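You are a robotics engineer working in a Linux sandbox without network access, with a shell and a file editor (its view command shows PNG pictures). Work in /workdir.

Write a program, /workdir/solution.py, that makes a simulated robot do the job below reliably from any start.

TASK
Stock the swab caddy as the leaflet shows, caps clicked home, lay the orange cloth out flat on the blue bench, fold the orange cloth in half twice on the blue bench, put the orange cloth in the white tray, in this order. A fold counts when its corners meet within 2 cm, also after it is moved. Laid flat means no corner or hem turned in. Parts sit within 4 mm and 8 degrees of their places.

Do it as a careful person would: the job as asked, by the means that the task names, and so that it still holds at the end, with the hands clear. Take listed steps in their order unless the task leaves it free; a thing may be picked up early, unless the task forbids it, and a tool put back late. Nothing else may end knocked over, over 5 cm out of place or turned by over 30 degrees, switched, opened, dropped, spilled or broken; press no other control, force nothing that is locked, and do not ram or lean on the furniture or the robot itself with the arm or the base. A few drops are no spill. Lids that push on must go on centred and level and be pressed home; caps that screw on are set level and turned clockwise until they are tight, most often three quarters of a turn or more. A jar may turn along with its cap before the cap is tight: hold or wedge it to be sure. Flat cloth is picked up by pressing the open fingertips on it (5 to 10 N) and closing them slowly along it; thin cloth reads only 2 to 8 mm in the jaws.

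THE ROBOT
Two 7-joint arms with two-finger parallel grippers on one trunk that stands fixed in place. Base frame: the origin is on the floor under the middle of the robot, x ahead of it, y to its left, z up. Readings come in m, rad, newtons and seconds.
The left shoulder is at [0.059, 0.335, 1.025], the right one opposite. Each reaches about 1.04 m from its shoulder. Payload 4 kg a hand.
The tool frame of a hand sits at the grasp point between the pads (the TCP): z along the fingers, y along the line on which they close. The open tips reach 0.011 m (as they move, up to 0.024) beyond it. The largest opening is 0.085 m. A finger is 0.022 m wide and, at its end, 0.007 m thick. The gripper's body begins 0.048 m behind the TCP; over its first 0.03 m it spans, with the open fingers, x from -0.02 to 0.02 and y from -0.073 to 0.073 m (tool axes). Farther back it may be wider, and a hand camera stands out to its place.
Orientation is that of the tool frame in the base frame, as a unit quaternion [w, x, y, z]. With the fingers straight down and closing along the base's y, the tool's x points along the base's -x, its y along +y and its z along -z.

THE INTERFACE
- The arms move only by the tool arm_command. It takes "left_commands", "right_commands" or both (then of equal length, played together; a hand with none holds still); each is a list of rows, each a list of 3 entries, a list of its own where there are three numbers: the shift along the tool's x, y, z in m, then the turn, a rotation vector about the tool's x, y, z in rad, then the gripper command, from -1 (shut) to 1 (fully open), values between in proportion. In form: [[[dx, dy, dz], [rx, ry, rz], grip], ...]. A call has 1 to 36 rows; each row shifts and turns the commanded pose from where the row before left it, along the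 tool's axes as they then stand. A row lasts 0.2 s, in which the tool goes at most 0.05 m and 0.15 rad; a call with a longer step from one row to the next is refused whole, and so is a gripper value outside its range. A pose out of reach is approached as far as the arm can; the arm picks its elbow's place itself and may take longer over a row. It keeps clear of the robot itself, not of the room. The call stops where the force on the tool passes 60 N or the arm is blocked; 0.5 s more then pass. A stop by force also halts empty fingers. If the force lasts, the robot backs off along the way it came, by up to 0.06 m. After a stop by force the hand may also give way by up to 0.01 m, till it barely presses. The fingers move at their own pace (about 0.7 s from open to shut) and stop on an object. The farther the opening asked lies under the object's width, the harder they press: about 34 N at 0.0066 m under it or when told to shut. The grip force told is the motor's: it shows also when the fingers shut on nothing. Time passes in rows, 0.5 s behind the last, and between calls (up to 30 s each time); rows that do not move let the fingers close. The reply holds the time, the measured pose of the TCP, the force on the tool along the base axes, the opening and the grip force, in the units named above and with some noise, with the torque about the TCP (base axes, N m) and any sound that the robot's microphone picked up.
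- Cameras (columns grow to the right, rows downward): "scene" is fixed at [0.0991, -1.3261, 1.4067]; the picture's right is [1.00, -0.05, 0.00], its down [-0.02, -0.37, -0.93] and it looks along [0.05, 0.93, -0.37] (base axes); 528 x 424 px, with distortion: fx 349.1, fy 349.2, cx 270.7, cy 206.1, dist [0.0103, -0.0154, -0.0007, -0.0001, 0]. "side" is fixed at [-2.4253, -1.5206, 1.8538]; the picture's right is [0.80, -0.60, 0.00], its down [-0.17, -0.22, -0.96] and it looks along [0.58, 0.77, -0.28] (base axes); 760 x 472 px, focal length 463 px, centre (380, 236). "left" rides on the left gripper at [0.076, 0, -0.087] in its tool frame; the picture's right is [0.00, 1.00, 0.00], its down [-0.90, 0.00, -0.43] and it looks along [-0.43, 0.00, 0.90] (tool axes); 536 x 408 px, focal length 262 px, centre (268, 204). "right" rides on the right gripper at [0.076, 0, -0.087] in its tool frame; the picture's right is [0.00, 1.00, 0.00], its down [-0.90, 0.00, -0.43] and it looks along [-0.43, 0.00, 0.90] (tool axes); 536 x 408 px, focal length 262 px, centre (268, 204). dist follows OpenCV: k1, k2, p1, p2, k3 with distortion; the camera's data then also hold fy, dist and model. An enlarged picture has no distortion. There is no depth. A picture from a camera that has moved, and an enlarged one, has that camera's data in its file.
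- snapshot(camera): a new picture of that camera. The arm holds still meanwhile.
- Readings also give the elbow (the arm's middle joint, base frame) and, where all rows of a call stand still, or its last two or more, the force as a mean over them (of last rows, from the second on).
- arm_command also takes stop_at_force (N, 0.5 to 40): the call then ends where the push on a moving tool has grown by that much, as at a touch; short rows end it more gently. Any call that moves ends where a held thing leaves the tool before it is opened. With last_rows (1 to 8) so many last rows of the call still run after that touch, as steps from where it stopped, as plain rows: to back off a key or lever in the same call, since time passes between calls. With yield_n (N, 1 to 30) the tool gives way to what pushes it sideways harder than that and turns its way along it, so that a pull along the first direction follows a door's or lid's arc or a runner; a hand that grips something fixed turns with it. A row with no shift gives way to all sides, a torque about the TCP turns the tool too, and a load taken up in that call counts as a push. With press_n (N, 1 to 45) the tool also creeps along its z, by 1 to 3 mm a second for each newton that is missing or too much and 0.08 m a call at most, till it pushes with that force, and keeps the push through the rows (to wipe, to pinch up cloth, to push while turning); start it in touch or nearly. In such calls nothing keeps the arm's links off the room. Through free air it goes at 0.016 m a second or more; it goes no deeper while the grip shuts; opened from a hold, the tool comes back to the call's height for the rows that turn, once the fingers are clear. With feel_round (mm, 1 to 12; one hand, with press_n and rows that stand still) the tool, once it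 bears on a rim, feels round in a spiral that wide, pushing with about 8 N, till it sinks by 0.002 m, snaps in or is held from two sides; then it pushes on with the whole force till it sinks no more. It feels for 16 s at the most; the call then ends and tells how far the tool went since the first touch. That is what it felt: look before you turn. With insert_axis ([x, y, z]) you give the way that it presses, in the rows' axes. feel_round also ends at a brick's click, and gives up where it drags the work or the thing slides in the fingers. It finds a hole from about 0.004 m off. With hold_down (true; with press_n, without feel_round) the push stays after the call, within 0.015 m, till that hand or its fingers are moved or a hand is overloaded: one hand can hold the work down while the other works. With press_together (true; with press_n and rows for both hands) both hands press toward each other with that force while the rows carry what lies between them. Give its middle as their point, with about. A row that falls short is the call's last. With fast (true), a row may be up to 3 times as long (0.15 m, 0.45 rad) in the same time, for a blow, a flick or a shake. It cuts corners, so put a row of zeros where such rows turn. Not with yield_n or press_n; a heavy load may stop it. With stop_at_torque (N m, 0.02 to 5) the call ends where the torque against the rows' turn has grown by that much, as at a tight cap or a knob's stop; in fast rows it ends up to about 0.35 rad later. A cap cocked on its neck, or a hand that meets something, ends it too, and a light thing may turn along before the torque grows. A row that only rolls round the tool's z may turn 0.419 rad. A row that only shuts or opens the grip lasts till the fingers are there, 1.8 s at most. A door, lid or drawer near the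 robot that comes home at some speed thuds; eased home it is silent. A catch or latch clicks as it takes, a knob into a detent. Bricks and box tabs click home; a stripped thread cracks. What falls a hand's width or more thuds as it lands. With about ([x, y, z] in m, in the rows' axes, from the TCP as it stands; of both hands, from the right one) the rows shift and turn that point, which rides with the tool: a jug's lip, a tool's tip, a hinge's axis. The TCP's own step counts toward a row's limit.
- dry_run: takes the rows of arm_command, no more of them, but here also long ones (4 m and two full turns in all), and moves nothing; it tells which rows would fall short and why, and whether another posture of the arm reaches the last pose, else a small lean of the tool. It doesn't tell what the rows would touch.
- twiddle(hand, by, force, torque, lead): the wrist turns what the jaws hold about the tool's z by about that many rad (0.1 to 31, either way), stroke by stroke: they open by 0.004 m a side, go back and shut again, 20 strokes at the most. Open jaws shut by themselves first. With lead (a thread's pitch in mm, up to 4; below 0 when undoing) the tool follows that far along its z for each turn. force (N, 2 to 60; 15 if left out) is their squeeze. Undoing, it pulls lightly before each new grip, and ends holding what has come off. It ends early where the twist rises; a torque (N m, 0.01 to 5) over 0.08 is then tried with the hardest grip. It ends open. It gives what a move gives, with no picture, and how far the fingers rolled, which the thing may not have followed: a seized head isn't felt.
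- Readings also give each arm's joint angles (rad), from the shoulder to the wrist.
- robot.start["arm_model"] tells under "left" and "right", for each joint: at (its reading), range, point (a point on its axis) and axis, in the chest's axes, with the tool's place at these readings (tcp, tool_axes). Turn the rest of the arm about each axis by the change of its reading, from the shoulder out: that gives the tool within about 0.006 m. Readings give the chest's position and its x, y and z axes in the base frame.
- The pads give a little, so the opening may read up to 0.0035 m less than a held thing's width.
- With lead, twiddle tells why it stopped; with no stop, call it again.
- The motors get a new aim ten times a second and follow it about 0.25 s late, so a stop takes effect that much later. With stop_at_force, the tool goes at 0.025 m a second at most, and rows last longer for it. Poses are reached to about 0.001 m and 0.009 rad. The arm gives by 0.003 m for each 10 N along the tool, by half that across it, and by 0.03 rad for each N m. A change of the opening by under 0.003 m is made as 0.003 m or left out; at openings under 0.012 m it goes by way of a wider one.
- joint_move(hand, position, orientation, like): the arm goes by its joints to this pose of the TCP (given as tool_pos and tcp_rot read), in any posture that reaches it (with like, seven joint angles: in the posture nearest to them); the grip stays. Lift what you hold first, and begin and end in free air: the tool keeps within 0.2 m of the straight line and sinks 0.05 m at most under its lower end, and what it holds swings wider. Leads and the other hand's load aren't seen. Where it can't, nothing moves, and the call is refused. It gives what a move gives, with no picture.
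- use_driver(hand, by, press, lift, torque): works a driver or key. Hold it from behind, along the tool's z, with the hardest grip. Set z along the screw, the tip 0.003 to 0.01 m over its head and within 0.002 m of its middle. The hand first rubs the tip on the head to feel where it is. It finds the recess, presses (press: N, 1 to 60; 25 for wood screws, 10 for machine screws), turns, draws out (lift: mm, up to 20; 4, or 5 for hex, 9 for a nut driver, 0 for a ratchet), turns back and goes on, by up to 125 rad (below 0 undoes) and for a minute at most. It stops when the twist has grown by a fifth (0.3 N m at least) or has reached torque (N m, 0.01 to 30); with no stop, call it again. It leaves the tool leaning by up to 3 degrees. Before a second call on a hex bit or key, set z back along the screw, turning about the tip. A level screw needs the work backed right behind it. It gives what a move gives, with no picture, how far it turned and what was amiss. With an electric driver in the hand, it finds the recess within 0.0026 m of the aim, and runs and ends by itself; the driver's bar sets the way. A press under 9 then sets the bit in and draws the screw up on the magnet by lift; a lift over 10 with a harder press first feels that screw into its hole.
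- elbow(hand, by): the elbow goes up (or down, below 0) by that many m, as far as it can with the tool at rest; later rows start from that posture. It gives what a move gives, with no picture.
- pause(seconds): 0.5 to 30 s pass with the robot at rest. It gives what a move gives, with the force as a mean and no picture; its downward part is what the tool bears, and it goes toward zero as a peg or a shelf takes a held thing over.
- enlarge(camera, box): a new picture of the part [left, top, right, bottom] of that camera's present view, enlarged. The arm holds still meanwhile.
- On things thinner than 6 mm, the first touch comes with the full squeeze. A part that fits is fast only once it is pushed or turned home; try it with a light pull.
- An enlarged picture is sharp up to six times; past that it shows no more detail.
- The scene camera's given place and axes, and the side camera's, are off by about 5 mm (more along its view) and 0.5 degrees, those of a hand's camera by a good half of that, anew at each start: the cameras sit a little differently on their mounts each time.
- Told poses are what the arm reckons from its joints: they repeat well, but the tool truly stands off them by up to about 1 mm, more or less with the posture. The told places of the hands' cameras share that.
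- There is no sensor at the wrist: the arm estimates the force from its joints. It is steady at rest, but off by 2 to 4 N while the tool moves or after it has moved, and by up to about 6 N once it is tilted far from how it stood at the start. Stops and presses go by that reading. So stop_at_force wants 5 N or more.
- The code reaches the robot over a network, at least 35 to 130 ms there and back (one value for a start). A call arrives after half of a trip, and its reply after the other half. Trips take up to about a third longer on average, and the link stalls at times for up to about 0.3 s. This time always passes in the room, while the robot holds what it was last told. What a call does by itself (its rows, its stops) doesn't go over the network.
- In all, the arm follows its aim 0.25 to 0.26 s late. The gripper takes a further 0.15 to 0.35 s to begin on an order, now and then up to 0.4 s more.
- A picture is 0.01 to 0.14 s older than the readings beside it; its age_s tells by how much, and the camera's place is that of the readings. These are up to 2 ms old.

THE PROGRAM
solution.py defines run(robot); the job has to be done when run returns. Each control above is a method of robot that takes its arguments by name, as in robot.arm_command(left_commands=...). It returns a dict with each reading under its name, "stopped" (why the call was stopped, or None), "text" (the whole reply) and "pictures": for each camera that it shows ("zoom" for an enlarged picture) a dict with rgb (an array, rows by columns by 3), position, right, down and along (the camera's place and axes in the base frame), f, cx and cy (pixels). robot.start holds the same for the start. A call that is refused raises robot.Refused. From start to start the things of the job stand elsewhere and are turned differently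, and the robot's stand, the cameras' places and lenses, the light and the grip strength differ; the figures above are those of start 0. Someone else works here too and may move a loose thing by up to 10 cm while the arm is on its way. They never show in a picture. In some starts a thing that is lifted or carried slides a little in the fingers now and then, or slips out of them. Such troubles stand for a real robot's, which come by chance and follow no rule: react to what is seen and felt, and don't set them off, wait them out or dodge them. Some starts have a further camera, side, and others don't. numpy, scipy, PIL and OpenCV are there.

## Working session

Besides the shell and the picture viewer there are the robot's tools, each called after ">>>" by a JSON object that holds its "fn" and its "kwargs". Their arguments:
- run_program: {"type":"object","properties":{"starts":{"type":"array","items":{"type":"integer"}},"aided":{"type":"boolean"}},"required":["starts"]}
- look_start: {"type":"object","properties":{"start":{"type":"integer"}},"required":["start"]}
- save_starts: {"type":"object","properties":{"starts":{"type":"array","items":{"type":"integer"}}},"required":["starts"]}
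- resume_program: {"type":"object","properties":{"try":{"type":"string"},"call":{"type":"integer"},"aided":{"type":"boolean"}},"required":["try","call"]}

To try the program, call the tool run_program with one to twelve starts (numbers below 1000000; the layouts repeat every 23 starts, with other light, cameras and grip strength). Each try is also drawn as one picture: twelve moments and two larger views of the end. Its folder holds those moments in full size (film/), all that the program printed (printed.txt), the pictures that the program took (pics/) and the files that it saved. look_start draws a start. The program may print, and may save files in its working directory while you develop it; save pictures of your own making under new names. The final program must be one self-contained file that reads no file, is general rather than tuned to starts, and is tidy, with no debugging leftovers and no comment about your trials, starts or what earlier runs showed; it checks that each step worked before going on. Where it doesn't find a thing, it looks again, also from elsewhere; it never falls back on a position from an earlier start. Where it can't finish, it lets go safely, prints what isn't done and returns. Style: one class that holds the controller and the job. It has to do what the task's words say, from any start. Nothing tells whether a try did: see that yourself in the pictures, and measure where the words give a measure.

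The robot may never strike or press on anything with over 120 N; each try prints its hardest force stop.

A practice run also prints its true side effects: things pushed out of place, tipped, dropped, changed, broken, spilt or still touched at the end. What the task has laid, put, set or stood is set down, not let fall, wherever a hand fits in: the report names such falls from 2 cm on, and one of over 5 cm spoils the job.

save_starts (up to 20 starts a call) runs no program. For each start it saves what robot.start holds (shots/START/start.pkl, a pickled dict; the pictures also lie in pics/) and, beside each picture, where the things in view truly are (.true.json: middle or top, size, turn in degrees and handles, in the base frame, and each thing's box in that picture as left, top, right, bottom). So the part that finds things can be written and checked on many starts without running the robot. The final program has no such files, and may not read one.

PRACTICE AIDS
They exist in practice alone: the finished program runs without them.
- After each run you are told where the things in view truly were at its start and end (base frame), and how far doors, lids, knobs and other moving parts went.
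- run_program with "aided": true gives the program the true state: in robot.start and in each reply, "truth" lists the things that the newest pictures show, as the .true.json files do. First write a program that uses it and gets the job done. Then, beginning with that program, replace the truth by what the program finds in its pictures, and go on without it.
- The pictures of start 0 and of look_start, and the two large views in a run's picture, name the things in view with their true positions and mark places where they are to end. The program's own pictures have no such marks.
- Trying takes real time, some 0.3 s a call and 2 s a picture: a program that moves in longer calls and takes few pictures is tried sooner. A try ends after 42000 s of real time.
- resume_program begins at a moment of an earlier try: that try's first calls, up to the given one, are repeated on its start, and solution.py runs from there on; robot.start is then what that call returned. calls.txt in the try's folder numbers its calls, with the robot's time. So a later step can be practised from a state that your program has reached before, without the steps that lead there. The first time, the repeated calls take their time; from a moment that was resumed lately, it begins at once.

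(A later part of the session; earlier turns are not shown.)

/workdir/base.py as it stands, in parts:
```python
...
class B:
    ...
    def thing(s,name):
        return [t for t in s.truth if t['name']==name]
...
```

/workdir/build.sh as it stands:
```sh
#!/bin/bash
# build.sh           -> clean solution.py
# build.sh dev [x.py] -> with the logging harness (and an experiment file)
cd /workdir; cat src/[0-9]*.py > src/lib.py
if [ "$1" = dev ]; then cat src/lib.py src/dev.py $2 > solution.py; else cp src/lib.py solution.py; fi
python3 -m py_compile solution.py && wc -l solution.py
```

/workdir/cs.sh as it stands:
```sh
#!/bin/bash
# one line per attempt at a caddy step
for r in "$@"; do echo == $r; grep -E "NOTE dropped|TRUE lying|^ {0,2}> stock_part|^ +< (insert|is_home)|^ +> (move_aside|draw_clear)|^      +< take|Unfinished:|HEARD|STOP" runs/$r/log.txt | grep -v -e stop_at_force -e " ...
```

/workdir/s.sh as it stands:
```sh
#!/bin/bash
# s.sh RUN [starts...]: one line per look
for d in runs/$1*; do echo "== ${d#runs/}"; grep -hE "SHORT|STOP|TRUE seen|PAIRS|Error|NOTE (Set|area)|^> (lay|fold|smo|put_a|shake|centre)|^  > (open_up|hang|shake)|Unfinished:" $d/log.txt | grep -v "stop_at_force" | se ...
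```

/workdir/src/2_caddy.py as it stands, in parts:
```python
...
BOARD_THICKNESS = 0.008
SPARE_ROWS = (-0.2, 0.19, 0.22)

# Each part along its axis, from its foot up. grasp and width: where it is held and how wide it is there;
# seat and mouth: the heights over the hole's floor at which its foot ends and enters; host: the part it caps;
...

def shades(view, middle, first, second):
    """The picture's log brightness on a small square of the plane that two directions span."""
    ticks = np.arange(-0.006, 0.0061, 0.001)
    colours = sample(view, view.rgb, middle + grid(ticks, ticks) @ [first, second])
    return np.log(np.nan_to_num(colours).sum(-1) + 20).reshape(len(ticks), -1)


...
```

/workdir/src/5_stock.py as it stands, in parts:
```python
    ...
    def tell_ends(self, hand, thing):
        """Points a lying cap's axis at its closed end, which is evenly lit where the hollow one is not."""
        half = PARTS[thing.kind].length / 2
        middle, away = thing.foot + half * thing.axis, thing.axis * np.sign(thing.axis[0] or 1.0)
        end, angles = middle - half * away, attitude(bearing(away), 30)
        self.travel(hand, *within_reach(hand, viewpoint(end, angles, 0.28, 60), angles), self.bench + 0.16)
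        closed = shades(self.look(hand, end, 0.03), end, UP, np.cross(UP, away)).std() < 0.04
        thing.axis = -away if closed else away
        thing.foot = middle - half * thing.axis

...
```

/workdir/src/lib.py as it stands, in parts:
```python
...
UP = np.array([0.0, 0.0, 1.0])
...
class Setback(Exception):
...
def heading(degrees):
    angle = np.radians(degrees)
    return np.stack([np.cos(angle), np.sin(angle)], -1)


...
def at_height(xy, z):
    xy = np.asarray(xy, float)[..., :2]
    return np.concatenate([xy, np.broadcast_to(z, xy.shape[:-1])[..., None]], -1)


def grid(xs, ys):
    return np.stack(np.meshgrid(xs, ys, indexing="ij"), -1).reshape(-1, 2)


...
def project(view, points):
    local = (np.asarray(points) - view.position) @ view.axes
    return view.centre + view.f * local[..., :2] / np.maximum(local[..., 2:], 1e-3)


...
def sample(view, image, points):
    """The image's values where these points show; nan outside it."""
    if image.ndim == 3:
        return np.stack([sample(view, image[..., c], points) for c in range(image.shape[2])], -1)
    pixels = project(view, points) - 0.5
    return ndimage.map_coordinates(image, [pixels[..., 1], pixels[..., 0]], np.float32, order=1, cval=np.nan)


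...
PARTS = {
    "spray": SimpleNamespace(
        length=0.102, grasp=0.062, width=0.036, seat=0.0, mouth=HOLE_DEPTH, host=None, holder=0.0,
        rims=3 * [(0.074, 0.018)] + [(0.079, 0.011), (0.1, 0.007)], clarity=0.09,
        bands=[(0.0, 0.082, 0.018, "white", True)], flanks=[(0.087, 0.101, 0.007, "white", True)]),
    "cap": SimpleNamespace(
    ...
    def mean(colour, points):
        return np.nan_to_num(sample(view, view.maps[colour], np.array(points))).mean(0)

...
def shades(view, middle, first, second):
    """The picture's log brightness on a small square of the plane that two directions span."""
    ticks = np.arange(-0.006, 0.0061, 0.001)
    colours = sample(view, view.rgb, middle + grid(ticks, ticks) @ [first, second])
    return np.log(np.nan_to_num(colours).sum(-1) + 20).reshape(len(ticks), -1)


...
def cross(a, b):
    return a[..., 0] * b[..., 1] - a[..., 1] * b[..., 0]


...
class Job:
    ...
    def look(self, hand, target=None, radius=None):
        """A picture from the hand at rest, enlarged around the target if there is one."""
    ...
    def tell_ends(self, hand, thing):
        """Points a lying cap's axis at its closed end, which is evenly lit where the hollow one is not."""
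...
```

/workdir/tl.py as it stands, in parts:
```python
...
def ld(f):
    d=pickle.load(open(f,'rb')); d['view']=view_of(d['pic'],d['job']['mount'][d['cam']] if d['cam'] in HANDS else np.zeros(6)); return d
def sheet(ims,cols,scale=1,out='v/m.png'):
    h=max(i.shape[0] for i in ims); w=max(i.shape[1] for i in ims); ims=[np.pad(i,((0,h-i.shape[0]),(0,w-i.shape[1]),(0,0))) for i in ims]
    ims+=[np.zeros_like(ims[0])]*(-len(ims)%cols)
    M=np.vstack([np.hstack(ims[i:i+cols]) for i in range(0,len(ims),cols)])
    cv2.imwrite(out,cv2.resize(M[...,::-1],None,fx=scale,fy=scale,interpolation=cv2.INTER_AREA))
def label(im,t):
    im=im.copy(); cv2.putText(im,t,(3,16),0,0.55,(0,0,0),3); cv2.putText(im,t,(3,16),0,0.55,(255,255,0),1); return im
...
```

>>> {"fn": "run_program", "kwargs": {"starts": [103,104,105,0,1,2,3,4], "aided": true}}

```text
start 103: the program ran to its end; ended at 619 s after 334 calls; force stops 0; side effects: none; picture: runs/074_start103/film.png
truly, at the start (base frame, m): alcohol spray middle [0.685, 0.375, 0.799], turned -90.0 degrees; swab tube middle [0.6, 0.375, 0.785], turned -90.0 degrees; swab tube middle [0.6, 0.325, 0.785], turned -90.0 degrees; inspection torch middle [0.685, 0.25, 0.79], turned -90.0 degrees; die brush middle [0.689, 0.19, 0.754], turned -90.0 degrees; test strip vial middle [0.733, 0.33, 0.776], turned -90.0 degrees; spray cap middle [0.685, 0.312, 0.762], turned -90.0 degrees; test swab middle [0.6, 0.257, 0.786], turned -90.0 degrees; test swab middle [0.603, 0.204, 0.786], turned -90.0 degrees; orange cloth middle [0.745, -0.082, 0.76], its own corners [[0.823, -0.037, 0.741], [0.801, -0.12, 0.741], [0.777, -0.111, 0.785], [0.708, 0.019, 0.741]], 24% lying open; blue bench top [0.81, 0.05, 0.74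], turned -90.0 degrees; white tray top [0.741, -0.379, 0.744], turned -114.0 degrees
truly, at the end (base frame, m): alcohol spray middle [0.685, 0.375, 0.799], turned -90.0 degrees; swab tube middle [0.6, 0.375, 0.785], turned -90.0 degrees; swab tube middle [0.6, 0.325, 0.785], turned -90.0 degrees; die brush middle [0.689, 0.19, 0.754], turned -90.0 degrees; orange cloth middle [0.736, -0.38, 0.749], its own corners [[0.644, -0.411, 0.745], [0.643, -0.408, 0.745], [0.644, -0.409, 0.747], [0.646, -0.41, 0.752]], 26% lying open; blue bench top [0.81, 0.05, 0.74], turned -90.0 degrees; white tray top [0.741, -0.379, 0.744], turned -114.0 degrees; caddy board middle [0.71, 0.29, 0.769], turned -90.0 degrees; cloth tray middle [0.741, -0.379, 0.752], turned -114.0 degrees; swab caddy middle [0.81, 0.29, 0.765], turned -90.0 degrees
truly, parts that move: sanitiser spray trigger turns from 0 (shut) to 20 (open) degrees: -0 at the start, -0 to -0 on the way, -0 at the end

start 104: the program ran to its end; ended at 859 s after 454 calls; force stops 0; side effects: none; picture: runs/074_start104/film.png
truly, at the start (base frame, m): alcohol spray middle [0.685, 0.375, 0.799], turned -90.0 degrees; swab tube middle [0.6, 0.375, 0.785], turned -90.0 degrees; swab tube middle [0.6, 0.325, 0.785], turned -90.0 degrees; inspection torch middle [0.685, 0.25, 0.79], turned -90.0 degrees; die brush middle [0.689, 0.19, 0.754], turned -90.0 degrees; test strip vial middle [0.733, 0.33, 0.776], turned -90.0 degrees; spray cap middle [0.685, 0.312, 0.762], turned -90.0 degrees; test swab middle [0.599, 0.258, 0.786], turned -90.0 degrees; test swab middle [0.602, 0.204, 0.786], turned -90.0 degrees; orange cloth middle [0.745, -0.081, 0.76], its own corners [[0.823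, -0.037, 0.741], [0.801, -0.12, 0.741], [0.777, -0.111, 0.785], [0.708, 0.019, 0.741]], 24% lying open; blue bench top [0.81, 0.05, 0.74], turned -90.0 degrees; white tray top [0.697, -0.401, 0.744], turned -66.0 degrees
truly, at the end (base frame, m): alcohol spray middle [0.685, 0.375, 0.799], turned -90.0 degrees; inspection torch middle [0.685, 0.25, 0.79], turned -90.0 degrees; die brush middle [0.689, 0.19, 0.754], turned -90.0 degrees; test strip vial middle [0.733, 0.33, 0.776], turned -90.0 degrees; spray cap middle [0.685, 0.312, 0.762], turned -90.0 degrees; orange cloth middle [0.694, -0.411, 0.748], its own corners [[0.641, -0.49, 0.751], [0.644, -0.49, 0.753], [0.642, -0.495, 0.745], [0.639, -0.491, 0.75]], 27% lying open; blue bench top [0.81, 0.05, 0.74], turned -90.0 degrees; white tray top [0.697, -0.401, 0.744], turned -66.0 degrees; caddy board middle [0.71, 0.29, 0.769], turned -90.0 degrees; cloth tray middle [0.697, -0.401, 0.752], turned -66.0 degrees; swab caddy middle [0.81, 0.29, 0.765], turned -90.0 degrees
truly, parts that move: pink mailer right outer wall turns from 90 (shut) to 0 (open) degrees: -0 at the start, -0 to -0 on the way, -0 at the end; pink mailer front wall turns from 90 (shut) to 0 (open) degrees: 0 at the start, 0 to 0 on the way, 0 at the end; pink mailer back wall turns from 90 (shut) to 0 (open) degrees: -0 at the start, -0 to -0 on the way, -0 at the end; pink mailer left outer wall turns from 90 (shut) to 0 (open) degrees: -0 at the start, -0 to -0 on the way, -0 at the end; pink mailer left inner wall turns from 90 (shut) to 0 (open) degrees: 0 at the start, 0 to 0 on the way, 0 at the end

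start 105: the program ran to its end; ended at 620 s after 336 calls; force stops 0; side effects: none; picture: runs/074_start105/film.png
truly, at the start (base frame, m): alcohol spray middle [0.685, 0.375, 0.799], turned -90.0 degrees; swab tube middle [0.6, 0.375, 0.785], turned -90.0 degrees; swab tube middle [0.6, 0.325, 0.785], turned -90.0 degrees; inspection torch middle [0.685, 0.25, 0.79], turned -90.0 degrees; die brush middle [0.689, 0.19, 0.754], turned -90.0 degrees; test strip vial middle [0.733, 0.33, 0.776], turned -90.0 degrees; test swab middle [0.6, 0.257, 0.786], turned -90.0 degrees; test swab middle [0.603, 0.204, 0.786], turned -90.0 degrees; orange cloth middle [0.745, -0.082, 0.76], its own corners [[0.823, -0.037, 0.741], [0.801, -0.12, 0.741], [0.777, -0.111, 0.785], [0.708, 0.019, 0.741]], 24% lying open; blue bench top [0.81, 0.05, 0.74], turned -90.0 degrees; white tray top [0.664, -0.369, 0.744], turned -94.0 degrees; cloth tray middle [0.664, -0.369, 0.752], turned -94.0 degrees
truly, at the end (base frame, m): alcohol spray middle [0.685, 0.375, 0.799], turned -90.0 degrees; swab tube middle [0.6, 0.375, 0.785], turned -90.0 degrees; swab tube middle [0.6, 0.325, 0.785], turned -90.0 degrees; inspection torch middle [0.685, 0.25, 0.79], turned -90.0 degrees; die brush middle [0.689, 0.19, 0.754], turned -90.0 degrees; test strip vial middle [0.733, 0.33, 0.776], turned -90.0 degrees; orange cloth middle [0.659, -0.373, 0.748], its own corners [[0.574, -0.419, 0.745], [0.573, -0.42, 0.747], [0.572, -0.419, 0.748], [0.576, -0.42, 0.752]], 26% lying open; blue bench top [0.81, 0.05, 0.74], turned -90.0 degrees; white tray top [0.664, -0.369, 0.744], turned -94.0 degrees; cloth tray middle [0.664, -0.369, 0.752], turned -94.0 degrees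; caddy board middle [0.71, 0.29, 0.769], turned -90.0 degrees; swab caddy middle [0.81, 0.29, 0.765], turned -90.0 degrees
truly, parts that move: pink mailer right outer wall turns from 90 (shut) to 0 (open) degrees: -0 at the start, -0 to -0 on the way, -0 at the end; pink mailer back wall turns from 90 (shut) to 0 (open) degrees: -0 at the start, -0 to -0 on the way, -0 at the end; pink mailer left inner wall turns from 90 (shut) to 0 (open) degrees: 0 at the start, 0 to 0 on the way, 0 at the end

start 0: the program ran to its end; ended at 644 s after 430 calls; force stops 0; side effects: none; picture: runs/074_start0/film.png
truly, at the start (base frame, m): alcohol spray middle [0.685, 0.375, 0.799], turned -90.0 degrees; swab tube middle [0.6, 0.375, 0.785], turned -90.0 degrees; swab tube middle [0.6, 0.325, 0.785], turned -90.0 degrees; inspection torch middle [0.685, 0.25, 0.79], turned -90.0 degrees; die brush middle [0.689, 0.19, 0.754], turned -90.0 degrees; test strip vial middle [0.733, 0.33, 0.776], turned -90.0 degrees; spray cap middle [0.685, 0.312, 0.762], turned -90.0 degrees; test swab middle [0.599, 0.258, 0.786], turned -90.0 degrees; test swab middle [0.602, 0.204, 0.786], turned -90.0 degrees; orange cloth middle [0.745, -0.081, 0.76], its own corners [[0.823, -0.037, 0.741], [0.801, -0.12, 0.741], [0.777, -0.109, 0.786], [0.709, 0.019, 0.741]], 24% lying open; blue bench top [0.81, 0.05, 0.74], turned -90.0 degrees; white tray top [0.756, -0.316, 0.744], turned -116.0 degrees; caddy board middle [0.71, 0.29, 0.769], turned -90.0 degrees; swab caddy middle [0.81, 0.29, 0.765], turned -90.0 degrees
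truly, at the end (base frame, m): alcohol spray middle [0.807, 0.357, 0.805], turned -82.0 degrees; swab tube middle [0.822, 0.305, 0.791], turned -89.0 degrees; swab tube middle [0.823, 0.26, 0.791], turned -88.0 degrees; inspection torch middle [0.825, 0.213, 0.796], turned -95.0 degrees; die brush middle [0.789, 0.235, 0.804], turned -89.0 degrees; test strip vial middle [0.788, 0.281, 0.782], turned 125.0 degrees; spray cap middle [0.807, 0.357, 0.847], turned 125.0 degrees; test swab middle [0.822, 0.305, 0.811], turned -90.0 degrees; test swab middle [0.823, 0.26, 0.811], turned -106.0 degrees; orange cloth middle [0.745, -0.081, 0.76], its own corners [[0.823, -0.037, 0.741], [0.801, -0.12, 0.741], [0.777, -0.109, 0.786], [0.709, 0.019, 0.741]], 24% lying open; blue bench top [0.81, 0.05, 0.74], turned -90.0 degrees; white tray top [0.756, -0.316, 0.744], turned -116.0 degrees; caddy board middle [0.71, 0.288, 0.769], turned -89.0 degrees; cloth tray middle [0.756, -0.316, 0.752], turned -116.0 degrees; swab caddy middle [0.809, 0.289, 0.765], turned -89.0 degrees
truly, parts that move: pink mailer left inner wall turns from 90 (shut) to 0 (open) degrees: 0 at the start, 0 to 0 on the way, 0 at the end; pink mailer left outer wall turns from 90 (shut) to 0 (open) degrees: -0 at the start, -0 to -0 on the way, -0 at the end

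start 1: the program ran to its end; ended at 674 s after 441 calls; force stops 0; side effects: none; picture: runs/074_start1/film.png
truly, at the start (base frame, m): alcohol spray middle [0.685, 0.375, 0.799], turned -90.0 degrees; swab tube middle [0.6, 0.375, 0.785], turned -90.0 degrees; swab tube middle [0.6, 0.325, 0.785], turned -90.0 degrees; inspection torch middle [0.685, 0.25, 0.79], turned -90.0 degrees; die brush middle [0.689, 0.19, 0.754], turned -90.0 degrees; test strip vial middle [0.733, 0.33, 0.776], turned -90.0 degrees; spray cap middle [0.685, 0.312, 0.762], turned -90.0 degrees; test swab middle [0.6, 0.257, 0.786], turned -90.0 degrees; test swab middle [0.603, 0.204, 0.786], turned -90.0 degrees; orange cloth middle [0.745, -0.082, 0.76], its own corners [[0.823, -0.037, 0.741], [0.801, -0.12, 0.741], [0.777, -0.111, 0.785], [0.708, 0.019, 0.741]], 24% lying open; blue bench top [0.81, 0.05, 0.74], turned -90.0 degrees; white tray top [0.743, -0.4, 0.744], turned -65.0 degrees; caddy board middle [0.71, 0.29, 0.769], turned -90.0 degrees; swab caddy middle [0.81, 0.29, 0.765], turned -90.0 degrees; cloth tray middle [0.743, -0.4, 0.752], turned -65.0 degrees
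truly, at the end (base frame, m): alcohol spray middle [0.808, 0.356, 0.805], turned -86.0 degrees; swab tube middle [0.823, 0.305, 0.791], turned -89.0 degrees; swab tube middle [0.824, 0.259, 0.791], turned -89.0 degrees; inspection torch middle [0.825, 0.213, 0.796], turned -90.0 degrees; die brush middle [0.788, 0.235, 0.805], turned -89.0 degrees; test strip vial middle [0.789, 0.281, 0.782], turned -89.0 degrees; spray cap middle [0.808, 0.356, 0.847], turned 164.0 degrees; test swab middle [0.823, 0.305, 0.811], turned -90.0 degrees; test swab middle [0.824, 0.259, 0.811], turned -92.0 degrees; orange cloth middle [0.745, -0.082, 0.76], its own corners [[0.823, -0.037, 0.741], [0.801, -0.12, 0.741], [0.777, -0.111, 0.785], [0.708, 0.019, 0.741]], 24% lying open; blue bench top [0.81, 0.05, 0.74], turned -90.0 degrees; white tray top [0.743, -0.4, 0.744], turned -65.0 degrees; caddy board middle [0.71, 0.287, 0.769], turned -89.0 degrees; cloth tray middle [0.743, -0.4, 0.752], turned -65.0 degrees; swab caddy middle [0.81, 0.289, 0.765], turned -89.0 degrees
truly, parts that move: pink mailer front wall turns from 90 (shut) to 0 (open) degrees: 0 at the start, 0 to 0 on the way, 0 at the end

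start 2: the program ran to its end; ended at 418 s after 316 calls; force stops 0; side effects: none; picture: runs/074_start2/film.png
truly, at the start (base frame, m): alcohol spray middle [0.685, 0.375, 0.799], turned -90.0 degrees; swab tube middle [0.6, 0.375, 0.785], turned -90.0 degrees; swab tube middle [0.6, 0.325, 0.785], turned -90.0 degrees; inspection torch middle [0.685, 0.25, 0.79], turned -90.0 degrees; die brush middle [0.689, 0.19, 0.754], turned -90.0 degrees; test strip vial middle [0.733, 0.33, 0.776], turned -90.0 degrees; spray cap middle [0.685, 0.312, 0.762], turned -90.0 degrees; test swab middle [0.6, 0.257, 0.786], turned -90.0 degrees; test swab middle [0.603, 0.204, 0.786], turned -90.0 degrees; orange cloth middle [0.745, -0.082, 0.76], its own corners [[0.823, -0.037, 0.741], [0.801, -0.12, 0.741], [0.777, -0.111, 0.785], [0.708, 0.019, 0.741]], 24% lying open; blue bench top [0.81, 0.05, 0.74], turned -90.0 degrees; white tray top [0.707, -0.367, 0.744], turned -63.0 degrees; caddy board middle [0.71, 0.29, 0.769], turned -90.0 degrees; cloth tray middle [0.707, -0.367, 0.752], turned -63.0 degrees; swab caddy middle [0.81, 0.29, 0.765], turned -90.0 degrees
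truly, at the end (base frame, m): alcohol spray middle [0.806, 0.358, 0.805], turned -92.0 degrees; swab tube middle [0.82, 0.306, 0.791], turned -131.0 degrees; swab tube middle [0.82, 0.26, 0.791], turned -90.0 degrees; inspection torch middle [0.82, 0.214, 0.796], turned -90.0 degrees; die brush middle [0.784, 0.237, 0.805], turned -91.0 degrees; test strip vial middle [0.785, 0.283, 0.782], turned -89.0 degrees; spray cap middle [0.806, 0.358, 0.847], turned -91.0 degrees; test swab middle [0.82, 0.306, 0.811], turned -91.0 degrees; test swab middle [0.82, 0.26, 0.811], turned -91.0 degrees; orange cloth middle [0.745, -0.082, 0.76], its own corners [[0.823, -0.037, 0.741], [0.801, -0.12, 0.741], [0.777, -0.111, 0.785], [0.708, 0.019, 0.741]], 24% lying open; blue bench top [0.81, 0.05, 0.74], turned -90.0 degrees; white tray top [0.707, -0.367, 0.744], turned -63.0 degrees; caddy board middle [0.706, 0.289, 0.769], turned -90.0 degrees; cloth tray middle [0.707, -0.367, 0.752], turned -63.0 degrees; swab caddy middle [0.806, 0.29, 0.765], turned -90.0 degrees
truly, parts that move: pink mailer left inner wall turns from 90 (shut) to 0 (open) degrees: 0 at the start, 0 to 0 on the way, 0 at the end; pink mailer left outer wall turns from 90 (shut) to 0 (open) degrees: -0 at the start, -0 to -0 on the way, -0 at the end; pink mailer left lid wing turns from 90 (shut) to 0 (open) degrees: 0 at the start, 0 to 0 on the way, 0 at the end; pink mailer back wall turns from 90 (shut) to 0 (open) degrees: -0 at the start, -0 to -0 on the way, -0 at the end

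start 3: the program ran to its end; ended at 422 s after 315 calls; force stops 0; side effects: none; picture: runs/074_start3/film.png
truly, at the start (base frame, m): alcohol spray middle [0.685, 0.375, 0.799], turned -90.0 degrees; inspection torch middle [0.685, 0.25, 0.79], turned -90.0 degrees; die brush middle [0.689, 0.19, 0.754], turned -90.0 degrees; test strip vial middle [0.733, 0.33, 0.776], turned -90.0 degrees; test swab middle [0.6, 0.257, 0.786], turned -90.0 degrees; test swab middle [0.603, 0.204, 0.786], turned -90.0 degrees; orange cloth middle [0.745, -0.082, 0.76], its own corners [[0.823, -0.037, 0.741], [0.801, -0.12, 0.741], [0.777, -0.111, 0.785], [0.708, 0.019, 0.741]], 24% lying open; blue bench top [0.81, 0.05, 0.74], turned -90.0 degrees; white tray top [0.7, -0.371, 0.744], turned -95.0 degrees; cloth tray middle [0.7, -0.371, 0.752], turned -95.0 degrees
truly, at the end (base frame, m): alcohol spray middle [0.809, 0.357, 0.805], turned -90.0 degrees; swab tube middle [0.824, 0.305, 0.791], turned -89.0 degrees; swab tube middle [0.824, 0.26, 0.791], turned -89.0 degrees; inspection torch middle [0.825, 0.213, 0.796], turned -90.0 degrees; die brush middle [0.789, 0.235, 0.804], turned -90.0 degrees; test strip vial middle [0.789, 0.282, 0.782], turned -88.0 degrees; spray cap middle [0.809, 0.357, 0.847], turned -90.0 degrees; test swab middle [0.824, 0.305, 0.811], turned -91.0 degrees; test swab middle [0.824, 0.26, 0.811], turned -91.0 degrees; orange cloth middle [0.745, -0.082, 0.76], its own corners [[0.823, -0.037, 0.741], [0.801, -0.12, 0.741], [0.777, -0.111, 0.785], [0.708, 0.019, 0.741]], 24% lying open; blue bench top [0.81, 0.05, 0.74], turned -90.0 degrees; white tray top [0.7, -0.371, 0.744], turned -95.0 degrees;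 caddy board middle [0.71, 0.288, 0.769], turned -89.0 degrees; cloth tray middle [0.7, -0.371, 0.752], turned -95.0 degrees; swab caddy middle [0.81, 0.289, 0.765], turned -89.0 degrees
truly, parts that move: pink mailer left lid wing turns from 90 (shut) to 0 (open) degrees: 0 at the start, 0 to 0 on the way, 0 at the end; pink mailer front wall turns from 90 (shut) to 0 (open) degrees: 0 at the start, 0 to 0 on the way, 0 at the end

start 4: the program ran to its end; ended at 454 s after 344 calls; force stops 0; side effects: none; picture: runs/074_start4/film.png
truly, at the start (base frame, m): alcohol spray middle [0.685, 0.375, 0.799], turned -90.0 degrees; swab tube middle [0.6, 0.375, 0.785], turned -90.0 degrees; swab tube middle [0.6, 0.325, 0.785], turned -90.0 degrees; inspection torch middle [0.685, 0.25, 0.79], turned -90.0 degrees; die brush middle [0.689, 0.19, 0.754], turned -90.0 degrees; test strip vial middle [0.733, 0.33, 0.776], turned -90.0 degrees; spray cap middle [0.685, 0.312, 0.762], turned -90.0 degrees; test swab middle [0.6, 0.257, 0.786], turned -90.0 degrees; test swab middle [0.603, 0.204, 0.786], turned -90.0 degrees; orange cloth middle [0.745, -0.082, 0.76], its own corners [[0.823, -0.037, 0.741], [0.801, -0.12, 0.741], [0.777, -0.111, 0.785], [0.708, 0.019, 0.741]], 24% lying open; blue bench top [0.81, 0.05, 0.74], turned -90.0 degrees; white tray top [0.777, -0.335, 0.744], turned -87.0 degrees; caddy board middle [0.71, 0.29, 0.769], turned -90.0 degrees; swab caddy middle [0.81, 0.29, 0.765], turned -90.0 degrees; cloth tray middle [0.777, -0.335, 0.752], turned -87.0 degrees
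truly, at the end (base frame, m): alcohol spray middle [0.807, 0.357, 0.805], turned -89.0 degrees; swab tube middle [0.821, 0.305, 0.791], turned -90.0 degrees; swab tube middle [0.822, 0.259, 0.791], turned -89.0 degrees; inspection torch middle [0.822, 0.213, 0.796], turned -88.0 degrees; die brush middle [0.786, 0.235, 0.804], turned -89.0 degrees; test strip vial middle [0.787, 0.282, 0.782], turned -89.0 degrees; spray cap middle [0.807, 0.357, 0.847], turned -89.0 degrees; test swab middle [0.821, 0.305, 0.811], turned -91.0 degrees; test swab middle [0.822, 0.259, 0.811], turned -90.0 degrees; orange cloth middle [0.745, -0.082, 0.76], its own corners [[0.823, -0.037, 0.741], [0.801, -0.12, 0.741], [0.777, -0.111, 0.785], [0.708, 0.019, 0.741]], 24% lying open; blue bench top [0.81, 0.05, 0.74], turned -90.0 degrees; white tray top [0.777, -0.335, 0.744], turned -87.0 degrees; caddy board middle [0.71, 0.287, 0.769], turned -89.0 degrees; cloth tray middle [0.777, -0.335, 0.752], turned -87.0 degrees; swab caddy middle [0.808, 0.289, 0.765], turned -89.0 degrees
truly, parts that move: pink mailer left inner wall turns from 90 (shut) to 0 (open) degrees: 0 at the start, 0 to 0 on the way, 0 at the end; pink mailer left outer wall turns from 90 (shut) to 0 (open) degrees: -0 at the start, -0 to -0 on the way, -0 at the end; pink mailer lid turns from 90 (shut) to 0 (open) degrees: -0 at the start, -0 to -0 on the way, -0 at the end; pink mailer right outer wall turns from 90 (shut) to 0 (open) degrees: -0 at the start, -0 to -0 on the way, -0 at the end
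```

```bash
cd /workdir && ./cs.sh 074_start{0,1,2,3,4}; ./s.sh 074_start10; head -3 runs/074_start103/log.txt; cat runs/074_start103/calls.txt | head -3
```

```text
== 074_start0

tube: take T | insert T | is_home T |
tube: take T | insert T | is_home T |
swab: take T |#164 HEARD snap | insert T | is_home T |
swab: take T |#197 HEARD snap | insert T | is_home T |
spray: take T | insert T | is_home T |
cap: take T |#240 HEARD thud | NOTE dropped cap | insert F | is_home F |
cap: test strip vial (0.64, 0.306, 0.759) -4 88 | spray cap (0.635, 0.376, 0.762) -59 90 | take T | insert F | is_home F |
cap: test strip vial (0.64, 0.306, 0.759) -4 88 | spray cap (0.631, 0.475, 0.754) 90 90 | take T | insert T | is_home T | take T |#353 HEARD snap | insert T | is_home T |
torch: take T | insert T | is_home T |
vial: take T | insert T | is_home T |
brush: take T | insert T | is_home T |
== 074_start1

tube: take T | insert T | is_home T |
tube: take T | insert T | is_home T |
swab: take T |#118 HEARD snap | insert T | is_home T |
swab: take T |#151 HEARD snap | insert T | is_home T |
spray: take T | insert T | is_home T |
cap: take T | NOTE dropped cap | insert F | is_home F |
cap: spray cap (0.771, 0.444, 0.754) -59 90 | move_aside cap 0.759 0.433 T | take T |
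cap: spray cap (0.732, 0.48, 0.754) 0 90 | take T | insert F | is_home F |
cap: spray cap (0.732, 0.476, 0.754) 90 90 | move_aside cap 0.716 0.476 T | take T |
cap: spray cap (0.711, 0.475, 0.754) -91 90 | take T | insert T | is_home T | take T | insert T | is_home T |
torch: take T | insert T | is_home T |
vial: take T | insert T | is_home T |
brush: take T | insert T | is_home T |
== 074_start2

tube: take T | NOTE dropped tube | insert F | is_home F |
tube: take T | insert T | is_home T |
tube: take T | insert T | is_home T |
swab: take T |#147 HEARD snap | insert T | is_home T |
swab: take T |#180 HEARD snap | insert T | is_home T |
spray: take T | insert T | is_home T |
cap: take T | insert T | is_home T |
torch: take T | insert T | is_home T |
vial: take T | insert T | is_home T |
brush: take T | insert T | is_home T |
== 074_start3

tube: take T | insert T | is_home T |
tube: take T | insert T | is_home T |
swab: take T |#119 HEARD snap | insert T | is_home T |
swab: take T |#150 HEARD snap | insert T | is_home T |
spray: take T | insert T | is_home T |
cap: take T |#204 HEARD snap | insert T | is_home T |
torch: take T | insert T | is_home T |
vial: take T | NOTE dropped vial | insert F | is_home F |
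vial: take T | insert T | is_home T |
brush: take T | insert T | is_home T |
== 074_start4

tube: take T | insert T | is_home T |
tube: take T | insert T | is_home T |
swab: take T |#121 HEARD snap | insert T | is_home T |
swab: take T |#155 HEARD snap | insert T | is_home T |
spray: take T | insert T | is_home T |
cap: take T | insert T | is_home T |
torch: take T | NOTE dropped torch | insert F | is_home F |
torch: take T | insert T | is_home T |
vial: take T | insert T | is_home T |
brush: move_aside brush 0.639 0.186 T | take T |
brush: take T | insert T | is_home T |
== 074_start103

0.24 top 58  | [109 157 193 140] gaps [ 0 4 21 22]  | open_up 
0.49 top 42  | [160 222 197 305] gaps [15 3 54 21] 
0.66 top 22  | [241 173 283 323] gaps [ 3 20 16 50] 
0.7 top 27  | [252 271 190 307] gaps [ 4 27 27 8]  | hang
0.72 top 30  | [224 291 184 303] gaps [10 1 2 12] 
0.72 top 30  | [287 187 296 225] gaps [ 2 2 13 9]  | hang
1 top 4  | [294 293 290 295] gaps [4 3 3 1]  | fold  0 | hang
0.51 top 10  | [295 144 295 145] gaps [1 2 2 2]  | fold  1
0.51 top 8  | [143 297 145 293] gaps [1 3 3 2]  | hang
0.27 top 19  | PAIRS 3/3 3/5 3/7 3/3 0/2 6/8 | [146 147 149 147] gaps [2 2 2 3]  | put_away 
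0.26 top 20  | PAIRS 3/3 2/5 2/7 1/2 2/3 4/8 | [147 142 147 148] gaps [3 2 2 2] 
== 074_start104

0.24 top 58  | [115 162 200 145] gaps [ 2 5 21 22]  | open_up 
0.5 top 42  | [166 230 199 312] gaps [13 4 53 19] 
0.65 top 26  | [224 195 290 337] gaps [ 4 19 11 63] 
0.68 top 26  | [232 261 224 320] gaps [ 3 24 25 15]  | hang
0.71 top 21  | [145 316 290 270] gaps [ 2 5 16 29] 
0.65 top 27  | [243 294 308 136] gaps [ 5 24 22 21]  | hang | Setback the cloth's corner is not where it should be
0.67 top 30  | [249 309 295 140] gaps [ 2 17 22 14] 
0.68 top 27  | [282 306 135 287] gaps [22 11 13 5] 
0.68 top 23  | [299 311 125 275] gaps [26 19 14 7]  | hang | Setback the cloth's corner is not where it should be
0.71 top 20  | [298 278 154 296] gaps [12 29 7 3] 
0.76 top 23  | [311 231 222 287] gaps [16 9 1 18] 
0.77 top 31  | [297 236 272 247] gaps [6 9 1 4]  | hang
1 top 14  | [299 300 299 302] gaps [5 2 0 2]  | fold  0 | hang
0.51 top 9  | [302 149 304 149] gaps [1 2 4 4]  | fold  1
0.52 top 9  | [146 302 151 304] gaps [2 3 1 5]  | hang
0.26 top 15  | PAIRS 1/2 6/8 2/3 4/9 4/8 1/3 | [152 152 150 151] gaps [3 3 1 3]  | put_away 
0.27 top 20  | PAIRS 3/4 5/7 2/2 5/10 5/8 5/6 | [153 151 155 155] gaps [7 3 3 3] 
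== 074_start105

0.24 top 58  | [110 159 195 141] gaps [ 1 4 22 22]  | open_up 
0.5 top 42  | [162 224 200 311] gaps [17 2 54 22] 
0.63 top 22  | [233 193 266 330] gaps [ 6 29 12 48] 
0.68 top 26  | [239 291 176 310] gaps [ 6 33 27 6]  | hang
0.77 top 20  | [163 305 292 276] gaps [ 3 2 14 25] 
0.76 top 20  | [301 298 294 154] gaps [ 2 15 18 6]  | hang
1 top 4  | [294 295 292 293] gaps [4 2 2 1]  | fold  0 | hang
0.52 top 7  | [295 147 298 145] gaps [3 2 2 2]  | fold  1
0.5 top 7  | [145 294 145 295] gaps [1 3 3 1]  | hang
0.26 top 15  | PAIRS 1/2 4/5 2/6 4/4 6/6 1/4 | [149 148 146 149] gaps [3 2 2 3]  | put_away 
0.26 top 18  | PAIRS 1/2 4/6 2/7 1/2 2/4 3/6 | [147 146 151 149] gaps [3 2 3 4] 
> see_cloth
  > get_ready left True
    #1 t10.4 l [0.4805, 0.2996, 1.02] F[0.5, -2.2, 0.6] op 0.0853  
1 10.4 s joint_move
2 19.5 s joint_move
3 21.9 s arm_command
```

```bash
cd /workdir; grep -n -E "tell_ends|TRUE lying spray cap|> insert|< insert" runs/074_start0/log.txt | tail -22 | cut -c1-220; grep -n -E "tell_ends|TRUE lying spray cap|> insert cap|< insert" runs/074_start1/log.txt | tail -25| cut -c1-220; ls runs/074_start0/*tell_ends* runs/074_start1/*tell_ends*; cat tl.py sh.py
```

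```text
501:      > insert left {kind=cap foot=[0.6849 0.3106 0.7476] axis=[0. 0. 1.] lying=False score=0.8579} spray [-18.8418  18.9283  -6.4591]
508:      < insert False
543:      TRUE lying spray cap (0.635, 0.376, 0.762) -59 90
553:        > tell_ends left {kind=cap foot=[0.6233 0.368  0.7611] axis=[0.8192 0.5735 0.    ] lying=True score=0.8921}
555:          #261 pic 0261_tell_ends
556:        < tell_ends None
576:      > insert left {kind=cap foot=[0.6218 0.3707 0.7611] axis=[0.854  0.5202 0.    ] lying=True score=0.8921} spray [ 1.2999 79.9794  1.8149]
610:      < insert False
654:      TRUE lying spray cap (0.631, 0.475, 0.754) 90 90
664:        > tell_ends left {kind=cap foot=[0.6459 0.4771 0.7531] axis=[-0.9956 -0.0942  0.    ] lying=True score=1}
666:          #313 pic 0313_tell_ends
667:        < tell_ends None
687:      > insert left {kind=cap foot=[0.6151 0.4744 0.7531] axis=[1.     0.0033 0.    ] lying=True score=1} spray [ 1.2237 79.9818  1.7085]
696:      < insert True
728:      > insert left {kind=cap foot=[0.8087 0.3576 0.8356] axis=[0. 0. 1.] lying=False score=1} spray [ 1.2237 19.9954  0.4271]
755:      < insert True
797:      > insert left {kind=torch foot=[0.6851 0.2486 0.7476] axis=[0. 0. 1.] lying=False score=0.5446} torch [ 1.0916 19.9964  0.381 ]
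816:      < insert True
856:      > insert left {kind=vial foot=[0.6431 0.334  0.7591] axis=[-0.0789 -0.9969  0.    ] lying=True score=0.8641} vial [ -8.8597  79.0455 -12.3212]
866:      < insert True
906:      > insert left {kind=brush foot=[0.6388 0.1886 0.7541] axis=[1.     0.0065 0.    ] lying=True score=0.8869} brush [ 1.1403 79.9842  1.5921]
915:      < insert True
320:      < insert True
374:      < insert True
423:      < insert False
457:      TRUE lying spray cap (0.771, 0.444, 0.754) -59 90
466:        > tell_ends left {kind=cap foot=[0.7591 0.4339 0.7537] axis=[0.7935 0.6085 0.    ] lying=True score=0.9981}
468:          #215 pic 0215_tell_ends
469:        < tell_ends None
529:      TRUE lying spray cap (0.732, 0.48, 0.754) 0 90
538:        > tell_ends left {kind=cap foot=[0.7318 0.4644 0.7537] axis=[0.0443 0.999  0.    ] lying=True score=1}
540:          #242 pic 0242_tell_ends
541:        < tell_ends None
595:      < insert False
638:      TRUE lying spray cap (0.732, 0.476, 0.754) 90 90
647:        > tell_ends left {kind=cap foot=[0.7161 0.4762 0.7537] axis=[ 0.9989 -0.0469  0.    ] lying=True score=1}
649:          #294 pic 0294_tell_ends
650:        < tell_ends None
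710:      TRUE lying spray cap (0.711, 0.475, 0.754) -91 90
719:        > tell_ends left {kind=cap foot=[0.6959 0.4726 0.7537] axis=[0.9929 0.1189 0.    ] lying=True score=1}
721:          #321 pic 0321_tell_ends
722:        < tell_ends None
752:      < insert True
808:      < insert True
869:      < insert True
929:      < insert True
978:      < insert True
runs/074_start0/0261_tell_ends.pkl
runs/074_start0/0313_tell_ends.pkl
runs/074_start1/0215_tell_ends.pkl
runs/074_start1/0242_tell_ends.pkl
runs/074_start1/0294_tell_ends.pkl
runs/074_start1/0321_tell_ends.pkl
import sys,pickle,glob,time; sys.path.insert(0,'src')
from lib import *
np.set_printoptions(precision=3,suppress=True,linewidth=190)
def ld(f):
    d=pickle.load(open(f,'rb')); d['view']=view_of(d['pic'],d['job']['mount'][d['cam']] if d['cam'] in HANDS else np.zeros(6)); return d
def sheet(ims,cols,scale=1,out='v/m.png'):
    h=max(i.shape[0] for i in ims); w=max(i.shape[1] for i in ims); ims=[np.pad(i,((0,h-i.shape[0]),(0,w-i.shape[1]),(0,0))) for i in ims]
    ims+=[np.zeros_like(ims[0])]*(-len(ims)%cols)
    M=np.vstack([np.hstack(ims[i:i+cols]) for i in range(0,len(ims),cols)])
    cv2.imwrite(out,cv2.resize(M[...,::-1],None,fx=scale,fy=scale,interpolation=cv2.INTER_AREA))
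def label(im,t):
    im=im.copy(); cv2.putText(im,t,(3,16),0,0.55,(0,0,0),3); cv2.putText(im,t,(3,16),0,0.55,(255,255,0),1); return im
def hide_caddy(v,m,caddy=np.array([.81,.29,.782,0])):
    pts=np.concatenate([from_caddy(caddy,grid([-.045,.045],[-.105,.105]))+dz*UP for dz in (0.005,-0.036)]); m=np.uint8(m)
    cv2.fillConvexPoly(m,cv2.convexHull(np.int32(project(v,pts))),0); return m
def draw_corners(v,o,cs,z=0.742,truth=None):
    im=v.rgb.copy(); cv2.polylines(im,[np.int32(project(v,at_height(o,z)))],True,(255,0,255),1)
    for c in cs:
        p=np.int32(project(v,at_height(c.tip,z))); cv2.line(im,p,np.int32(project(v,at_height(c.tip+0.02*c.inward,z))),(0,0,255),1)
        cv2.putText(im,'%.0f'%c.angle,p+[-10,-4],0,0.45,(0,0,0),1)
    for t in truth or []:
        for k,q in enumerate(t.get('own_corners',[])):
            p=np.int32(project(v,q)); cv2.circle(im,p,3,(255,0,0),-1); cv2.putText(im,str(k),p+[4,12],0,0.45,(200,0,0),1)
    return im
import sys; from tl import *
run=sys.argv[1]; cols=int(sys.argv[2]); sc=float(sys.argv[3]); fs=sorted(glob.glob(f'runs/{run}*/*.pkl'))
if len(sys.argv)>4: fs=[f for f in fs if int(sys.argv[4])<=int(f.split('/')[-1][:4])<=int(sys.argv[5])]
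if len(sys.argv)>6: fs=[f for f in fs if any(k in f.split('/')[-1] for k in sys.argv[6].split(','))]
ims=[]
for f in fs:
    d=ld(f); v=d['view']; im=v.rgb
    if 'see_cloth' in f or 'sight_corner' in f or 'see_beside' in f:
        o=outline_of(v,hide_caddy(v,orange_mask(v.rgb)),0.742)
        if o is not None: im=draw_corners(v,o,find_corners(o),truth=d['truth'])
    ims.append(label(im[:260] if 'see_cloth' in f or 'see_beside' in f else im,f.split('_start')[1][:-4]))
sheet(ims,cols,sc)
```

```bash
cd /workdir && cat > t17.py <<'E'
from tl import *
ims=[]
for f in sorted(sum([glob.glob(f'runs/{r}*/*tell_ends.pkl') for r in sys.argv[1:]],[])):
    d=ld(f); v=d['view']; th=[t for t in d['job']['loose'] if t.kind=='cap'][0]
    half=PARTS['cap'].length/2; middle=th.foot+half*th.axis; away=th.axis*np.sign(th.axis[0]); end=middle-half*away
    s=shades(v,end,UP,np.cross(UP,away))
    tr=[t for t in d['truth'] or [] if t['name']=='spray cap']
    print(f,round(s.std(),3),round(s.mean(),2),away,tr and (tr[0]['centre'],tr[0]['yaw'],tr[0].get('tilt')),{k:v for k,v in tr[0].items() if k not in('centre','yaw','box','name')} if tr else '')
    im=v.rgb.copy()
    cv2.polylines(im,[np.int32(project(v,end+0.006*np.array([[-1,-1],[-1,1],[1,1],[1,-1]])@[UP,np.cross(UP,away)]))],True,(255,0,0),1)
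    ims.append(label(im,'%s %.3f'%(f[5:-14],s.std())))
sheet(ims,3,0.6)
E
python3 t17.py 074
```

```text
runs/074_start0/0261_tell_ends.pkl 0.14 5.37 [0.819 0.573 0.   ] ([0.635, 0.376, 0.762], -59.0, 90) {'size': [0.027, 0.027, 0.029], 'tilt': 90, 'foot_top_z': [0.743, 0.78]}
runs/074_start0/0313_tell_ends.pkl 0.144 5.22 [ 0.996  0.094 -0.   ] ([0.631, 0.475, 0.754], 90.0, 90) {'size': [0.027, 0.027, 0.029], 'tilt': 90, 'foot_top_z': [0.735, 0.772]}
runs/074_start1/0215_tell_ends.pkl 0.143 4.89 [0.794 0.609 0.   ] ([0.771, 0.444, 0.754], -59.0, 90) {'size': [0.027, 0.027, 0.029], 'tilt': 90, 'foot_top_z': [0.739, 0.768]}
runs/074_start1/0242_tell_ends.pkl 0.048 5.36 [0.044 0.999 0.   ] ([0.732, 0.48, 0.754], 0.0, 90) {'size': [0.027, 0.027, 0.029], 'tilt': 90, 'foot_top_z': [0.738, 0.769]}
runs/074_start1/0294_tell_ends.pkl 0.117 5.32 [ 0.999 -0.047  0.   ] ([0.732, 0.476, 0.754], 90.0, 90) {'size': [0.027, 0.027, 0.029], 'tilt': 90, 'foot_top_z': [0.738, 0.769]}
runs/074_start1/0321_tell_ends.pkl 0.03 5.58 [0.993 0.119 0.   ] ([0.711, 0.475, 0.754], -91.0, 90) {'size': [0.027, 0.027, 0.029], 'tilt': 90, 'foot_top_z': [0.737, 0.771]}
```

View /workdir/v/m.png

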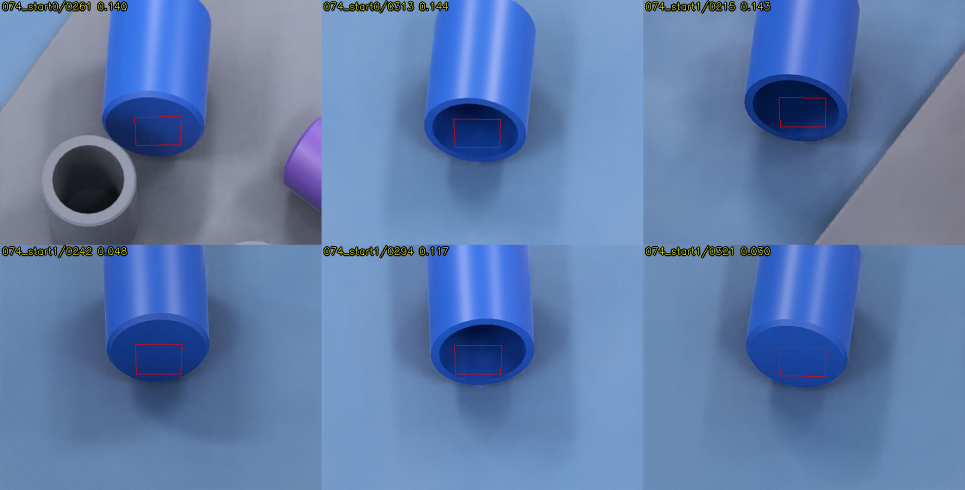

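```bash
cd /workdir && cat > t17.py <<'E'
from tl import *
ims=[]
for f in sorted(sum([glob.glob(f'runs/{r}*/*tell_ends.pkl') for r in sys.argv[1:]],[])):
    d=ld(f); v=d['view']; th=[t for t in d['job']['loose'] if t.kind=='cap'][0]
    half=PARTS['cap'].length/2; middle=th.foot+half*th.axis; away=th.axis*np.sign(th.axis[0]); end=middle-half*away
    side=np.cross(UP,away)
    s=shades(v,end+0.003*UP,UP,side); top=shades(v,middle+0.012*UP,away,side)
    im=np.log(cv2.GaussianBlur(np.float32(v.rgb).sum(-1),(0,0),0.8)+20)
    ring=heading(np.arange(0,360,10))@[UP,side]; cs=end+grid(*[np.arange(-0.004,0.0041,0.0003)]*2)@[UP,side]
    out=[]
    for r in (0.0104,0.0108,0.0112):
        a,b=(sample(v,im,cs[:,None]+(r+k)*ring) for k in (-0.0005,0.0005)); out.append(np.nanmax(np.median(b-a,1)))
    print(f[5:-14],'std %.3f'%s.std(),'min-top %.2f'%(s.min()-np.median(top)),'ptp %.2f'%np.ptp(s),np.round(out,3))
E
python3 t17.py 074
```

```text
074_start0/0261 std 0.128 min-top -1.07 ptp 0.50 [0.045 0.165 0.336]
074_start0/0313 std 0.202 min-top -1.65 ptp 0.81 [0.439 0.356 0.274]
074_start1/0215 std 0.104 min-top -1.36 ptp 0.85 [0.516 0.319 0.369]
074_start1/0242 std 0.043 min-top -0.77 ptp 0.18 [0.028 0.031 0.034]
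074_start1/0294 std 0.165 min-top -1.40 ptp 0.67 [0.4   0.452 0.394]
074_start1/0321 std 0.028 min-top -0.53 ptp 0.12 [0.038 0.054 0.078]
```

```bash
cd /workdir && cat ed.py && python3 - <<'E'
from ed import *
s=open('src/2_caddy.py').read()
i=s.index('def shades(')
s=s[:i]+'''def brightness(view):
    return np.log(cv2.GaussianBlur(np.float32(view.rgb).sum(-1), (0, 0), 0.8) + 20)


def grain_of(view, top, near):
    """The axis of a lying cylinder, along which the shade on its top stays the same; the sense nearest to this one."""
    ticks = np.arange(-0.006, 0.0061, 0.001)
    shades = np.nan_to_num(sample(view, brightness(view), top + at_height(grid(ticks, ticks), 0.0)))
    slopes = np.reshape(np.gradient(shades.reshape(len(ticks), -1)), (2, -1))
    axis = at_height(np.linalg.eigh(slopes @ slopes.T)[1][:, 0], 0.0)
    return axis if axis @ near > 0 else -axis


def shows_bore(view, end, axis):
    """Whether this end of a lying cap shows the dark circle of its bore."""
    plane = [UP, np.cross(UP, axis)]
    centres = (end + grid(*[np.arange(-0.004, 0.0041, 0.0003)] * 2) @ plane)[:, None]
    ring = heading(np.arange(0, 360, 10)) @ plane
    inner, outer = (sample(view, brightness(view), centres + (CAP_BORE + k) * ring) for k in (-0.0005, 0.0005))
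    return np.median(np.nan_to_num(outer - inner), 1).max() > 0.2
'''
s=s.replace("SPARE_ROWS = (-0.2, 0.19, 0.22)\n","SPARE_ROWS = (-0.2, 0.19, 0.22)\nCAP_BORE = 0.0104\n")
open('src/2_caddy.py','w').write(s)
s=open('src/5_stock.py').read()
s=s.replace('''closed end, which is evenly lit where the hollow one is not."""''','''closed end."""''')
s=s.replace('''        closed = shades(self.look(hand, end, 0.03), end, UP, np.cross(UP, away)).std() < 0.04
        thing.axis = -away if closed else away
''','''        thing.axis = away if shows_bore(self.look(hand, end, 0.03), end, away) else -away
''')
open('src/5_stock.py','w').write(s)
E
./build.sh; cat t16.py | head -30; cat > t17.py <<'E'
from tl import *
for f in sorted(sum([glob.glob(f'runs/{r}*/*tell_ends.pkl') for r in sys.argv[1:]],[])):
    d=ld(f); v=d['view']; th=[t for t in d['job']['loose'] if t.kind=='cap'][0]
    half=PARTS['cap'].length/2; middle=th.foot+half*th.axis; away=th.axis*np.sign(th.axis[0]); end=middle-half*away
    print(f[5:-14],shows_bore(v,end,away))
E
python3 t17.py 074; python3 - <<'E'
import pickle,glob
for s in (103,104,105):
    print(open(f'/workdir/runs/074_start{s}/log.txt').read()[:10].strip(), glob.glob(f'/workdir/runs/074_start{s}/*')[:0])
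E
ls runs/074_start103 | tail -8; ls shots | head -30
```

```text
def sub(f,a,b):
    s=open('src/'+f).read(); assert s.count(a)==1,(f,s.count(a),a); open('src/'+f,'w').write(s.replace(a,b))
def between(f,a,b,new):
    s=open('src/'+f).read(); i=s.index(a); j=s.index(b,i+1) if b else len(s); open('src/'+f,'w').write(s[:i]+new+s[j:])
1763 solution.py
from t15 import *
def grain(view, middle):
    ticks = np.arange(-0.008, 0.0081, 0.001)
    shade = sample(view, view.rgb, middle + at_height(grid(ticks, ticks), 0.01)).sum(-1).reshape(len(ticks), -1)
    slopes = np.reshape(np.gradient(shade), (2, -1))
    w,v=np.linalg.eigh(slopes @ slopes.T)
    return bearing(v[:, 0]),w[1]/w[0]
ims=[]
for run,n,th,far in lying_sights('cap'):
    d=ld(f'{run}/{n}.pkl'); t=[t for t in d['truth'] if t['name']=='spray cap']
    if not t: continue
    t=t[0]; mid=th.foot+0.0145*th.axis
    g=grain(d['view'],mid)
    print(run[5:],n[:4],far,t['centre'],t['yaw'],t['tilt'],'belief',np.round(mid,3),round(bearing(th.axis)),'grain %.0f %.0f'%g)
    ims.append(label(d['view'].rgb,run[5:]+' '+n[:4]))
sheet(ims[-12:],4,0.5)
074_start0/0261 False
074_start0/0313 True
074_start1/0215 True
074_start1/0242 False
074_start1/0294 True
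074_start1/0321 False
> see_clot []
> see_clot []
> see_clot []
0332_see_cloth.pkl
calls.txt
film
film.png
log.txt
pics
printed.txt
solution.py
0
1
10
11
12
13
14
15
16
17
18
19
2
20
21
22
3
4
5
6
7
8
9
```

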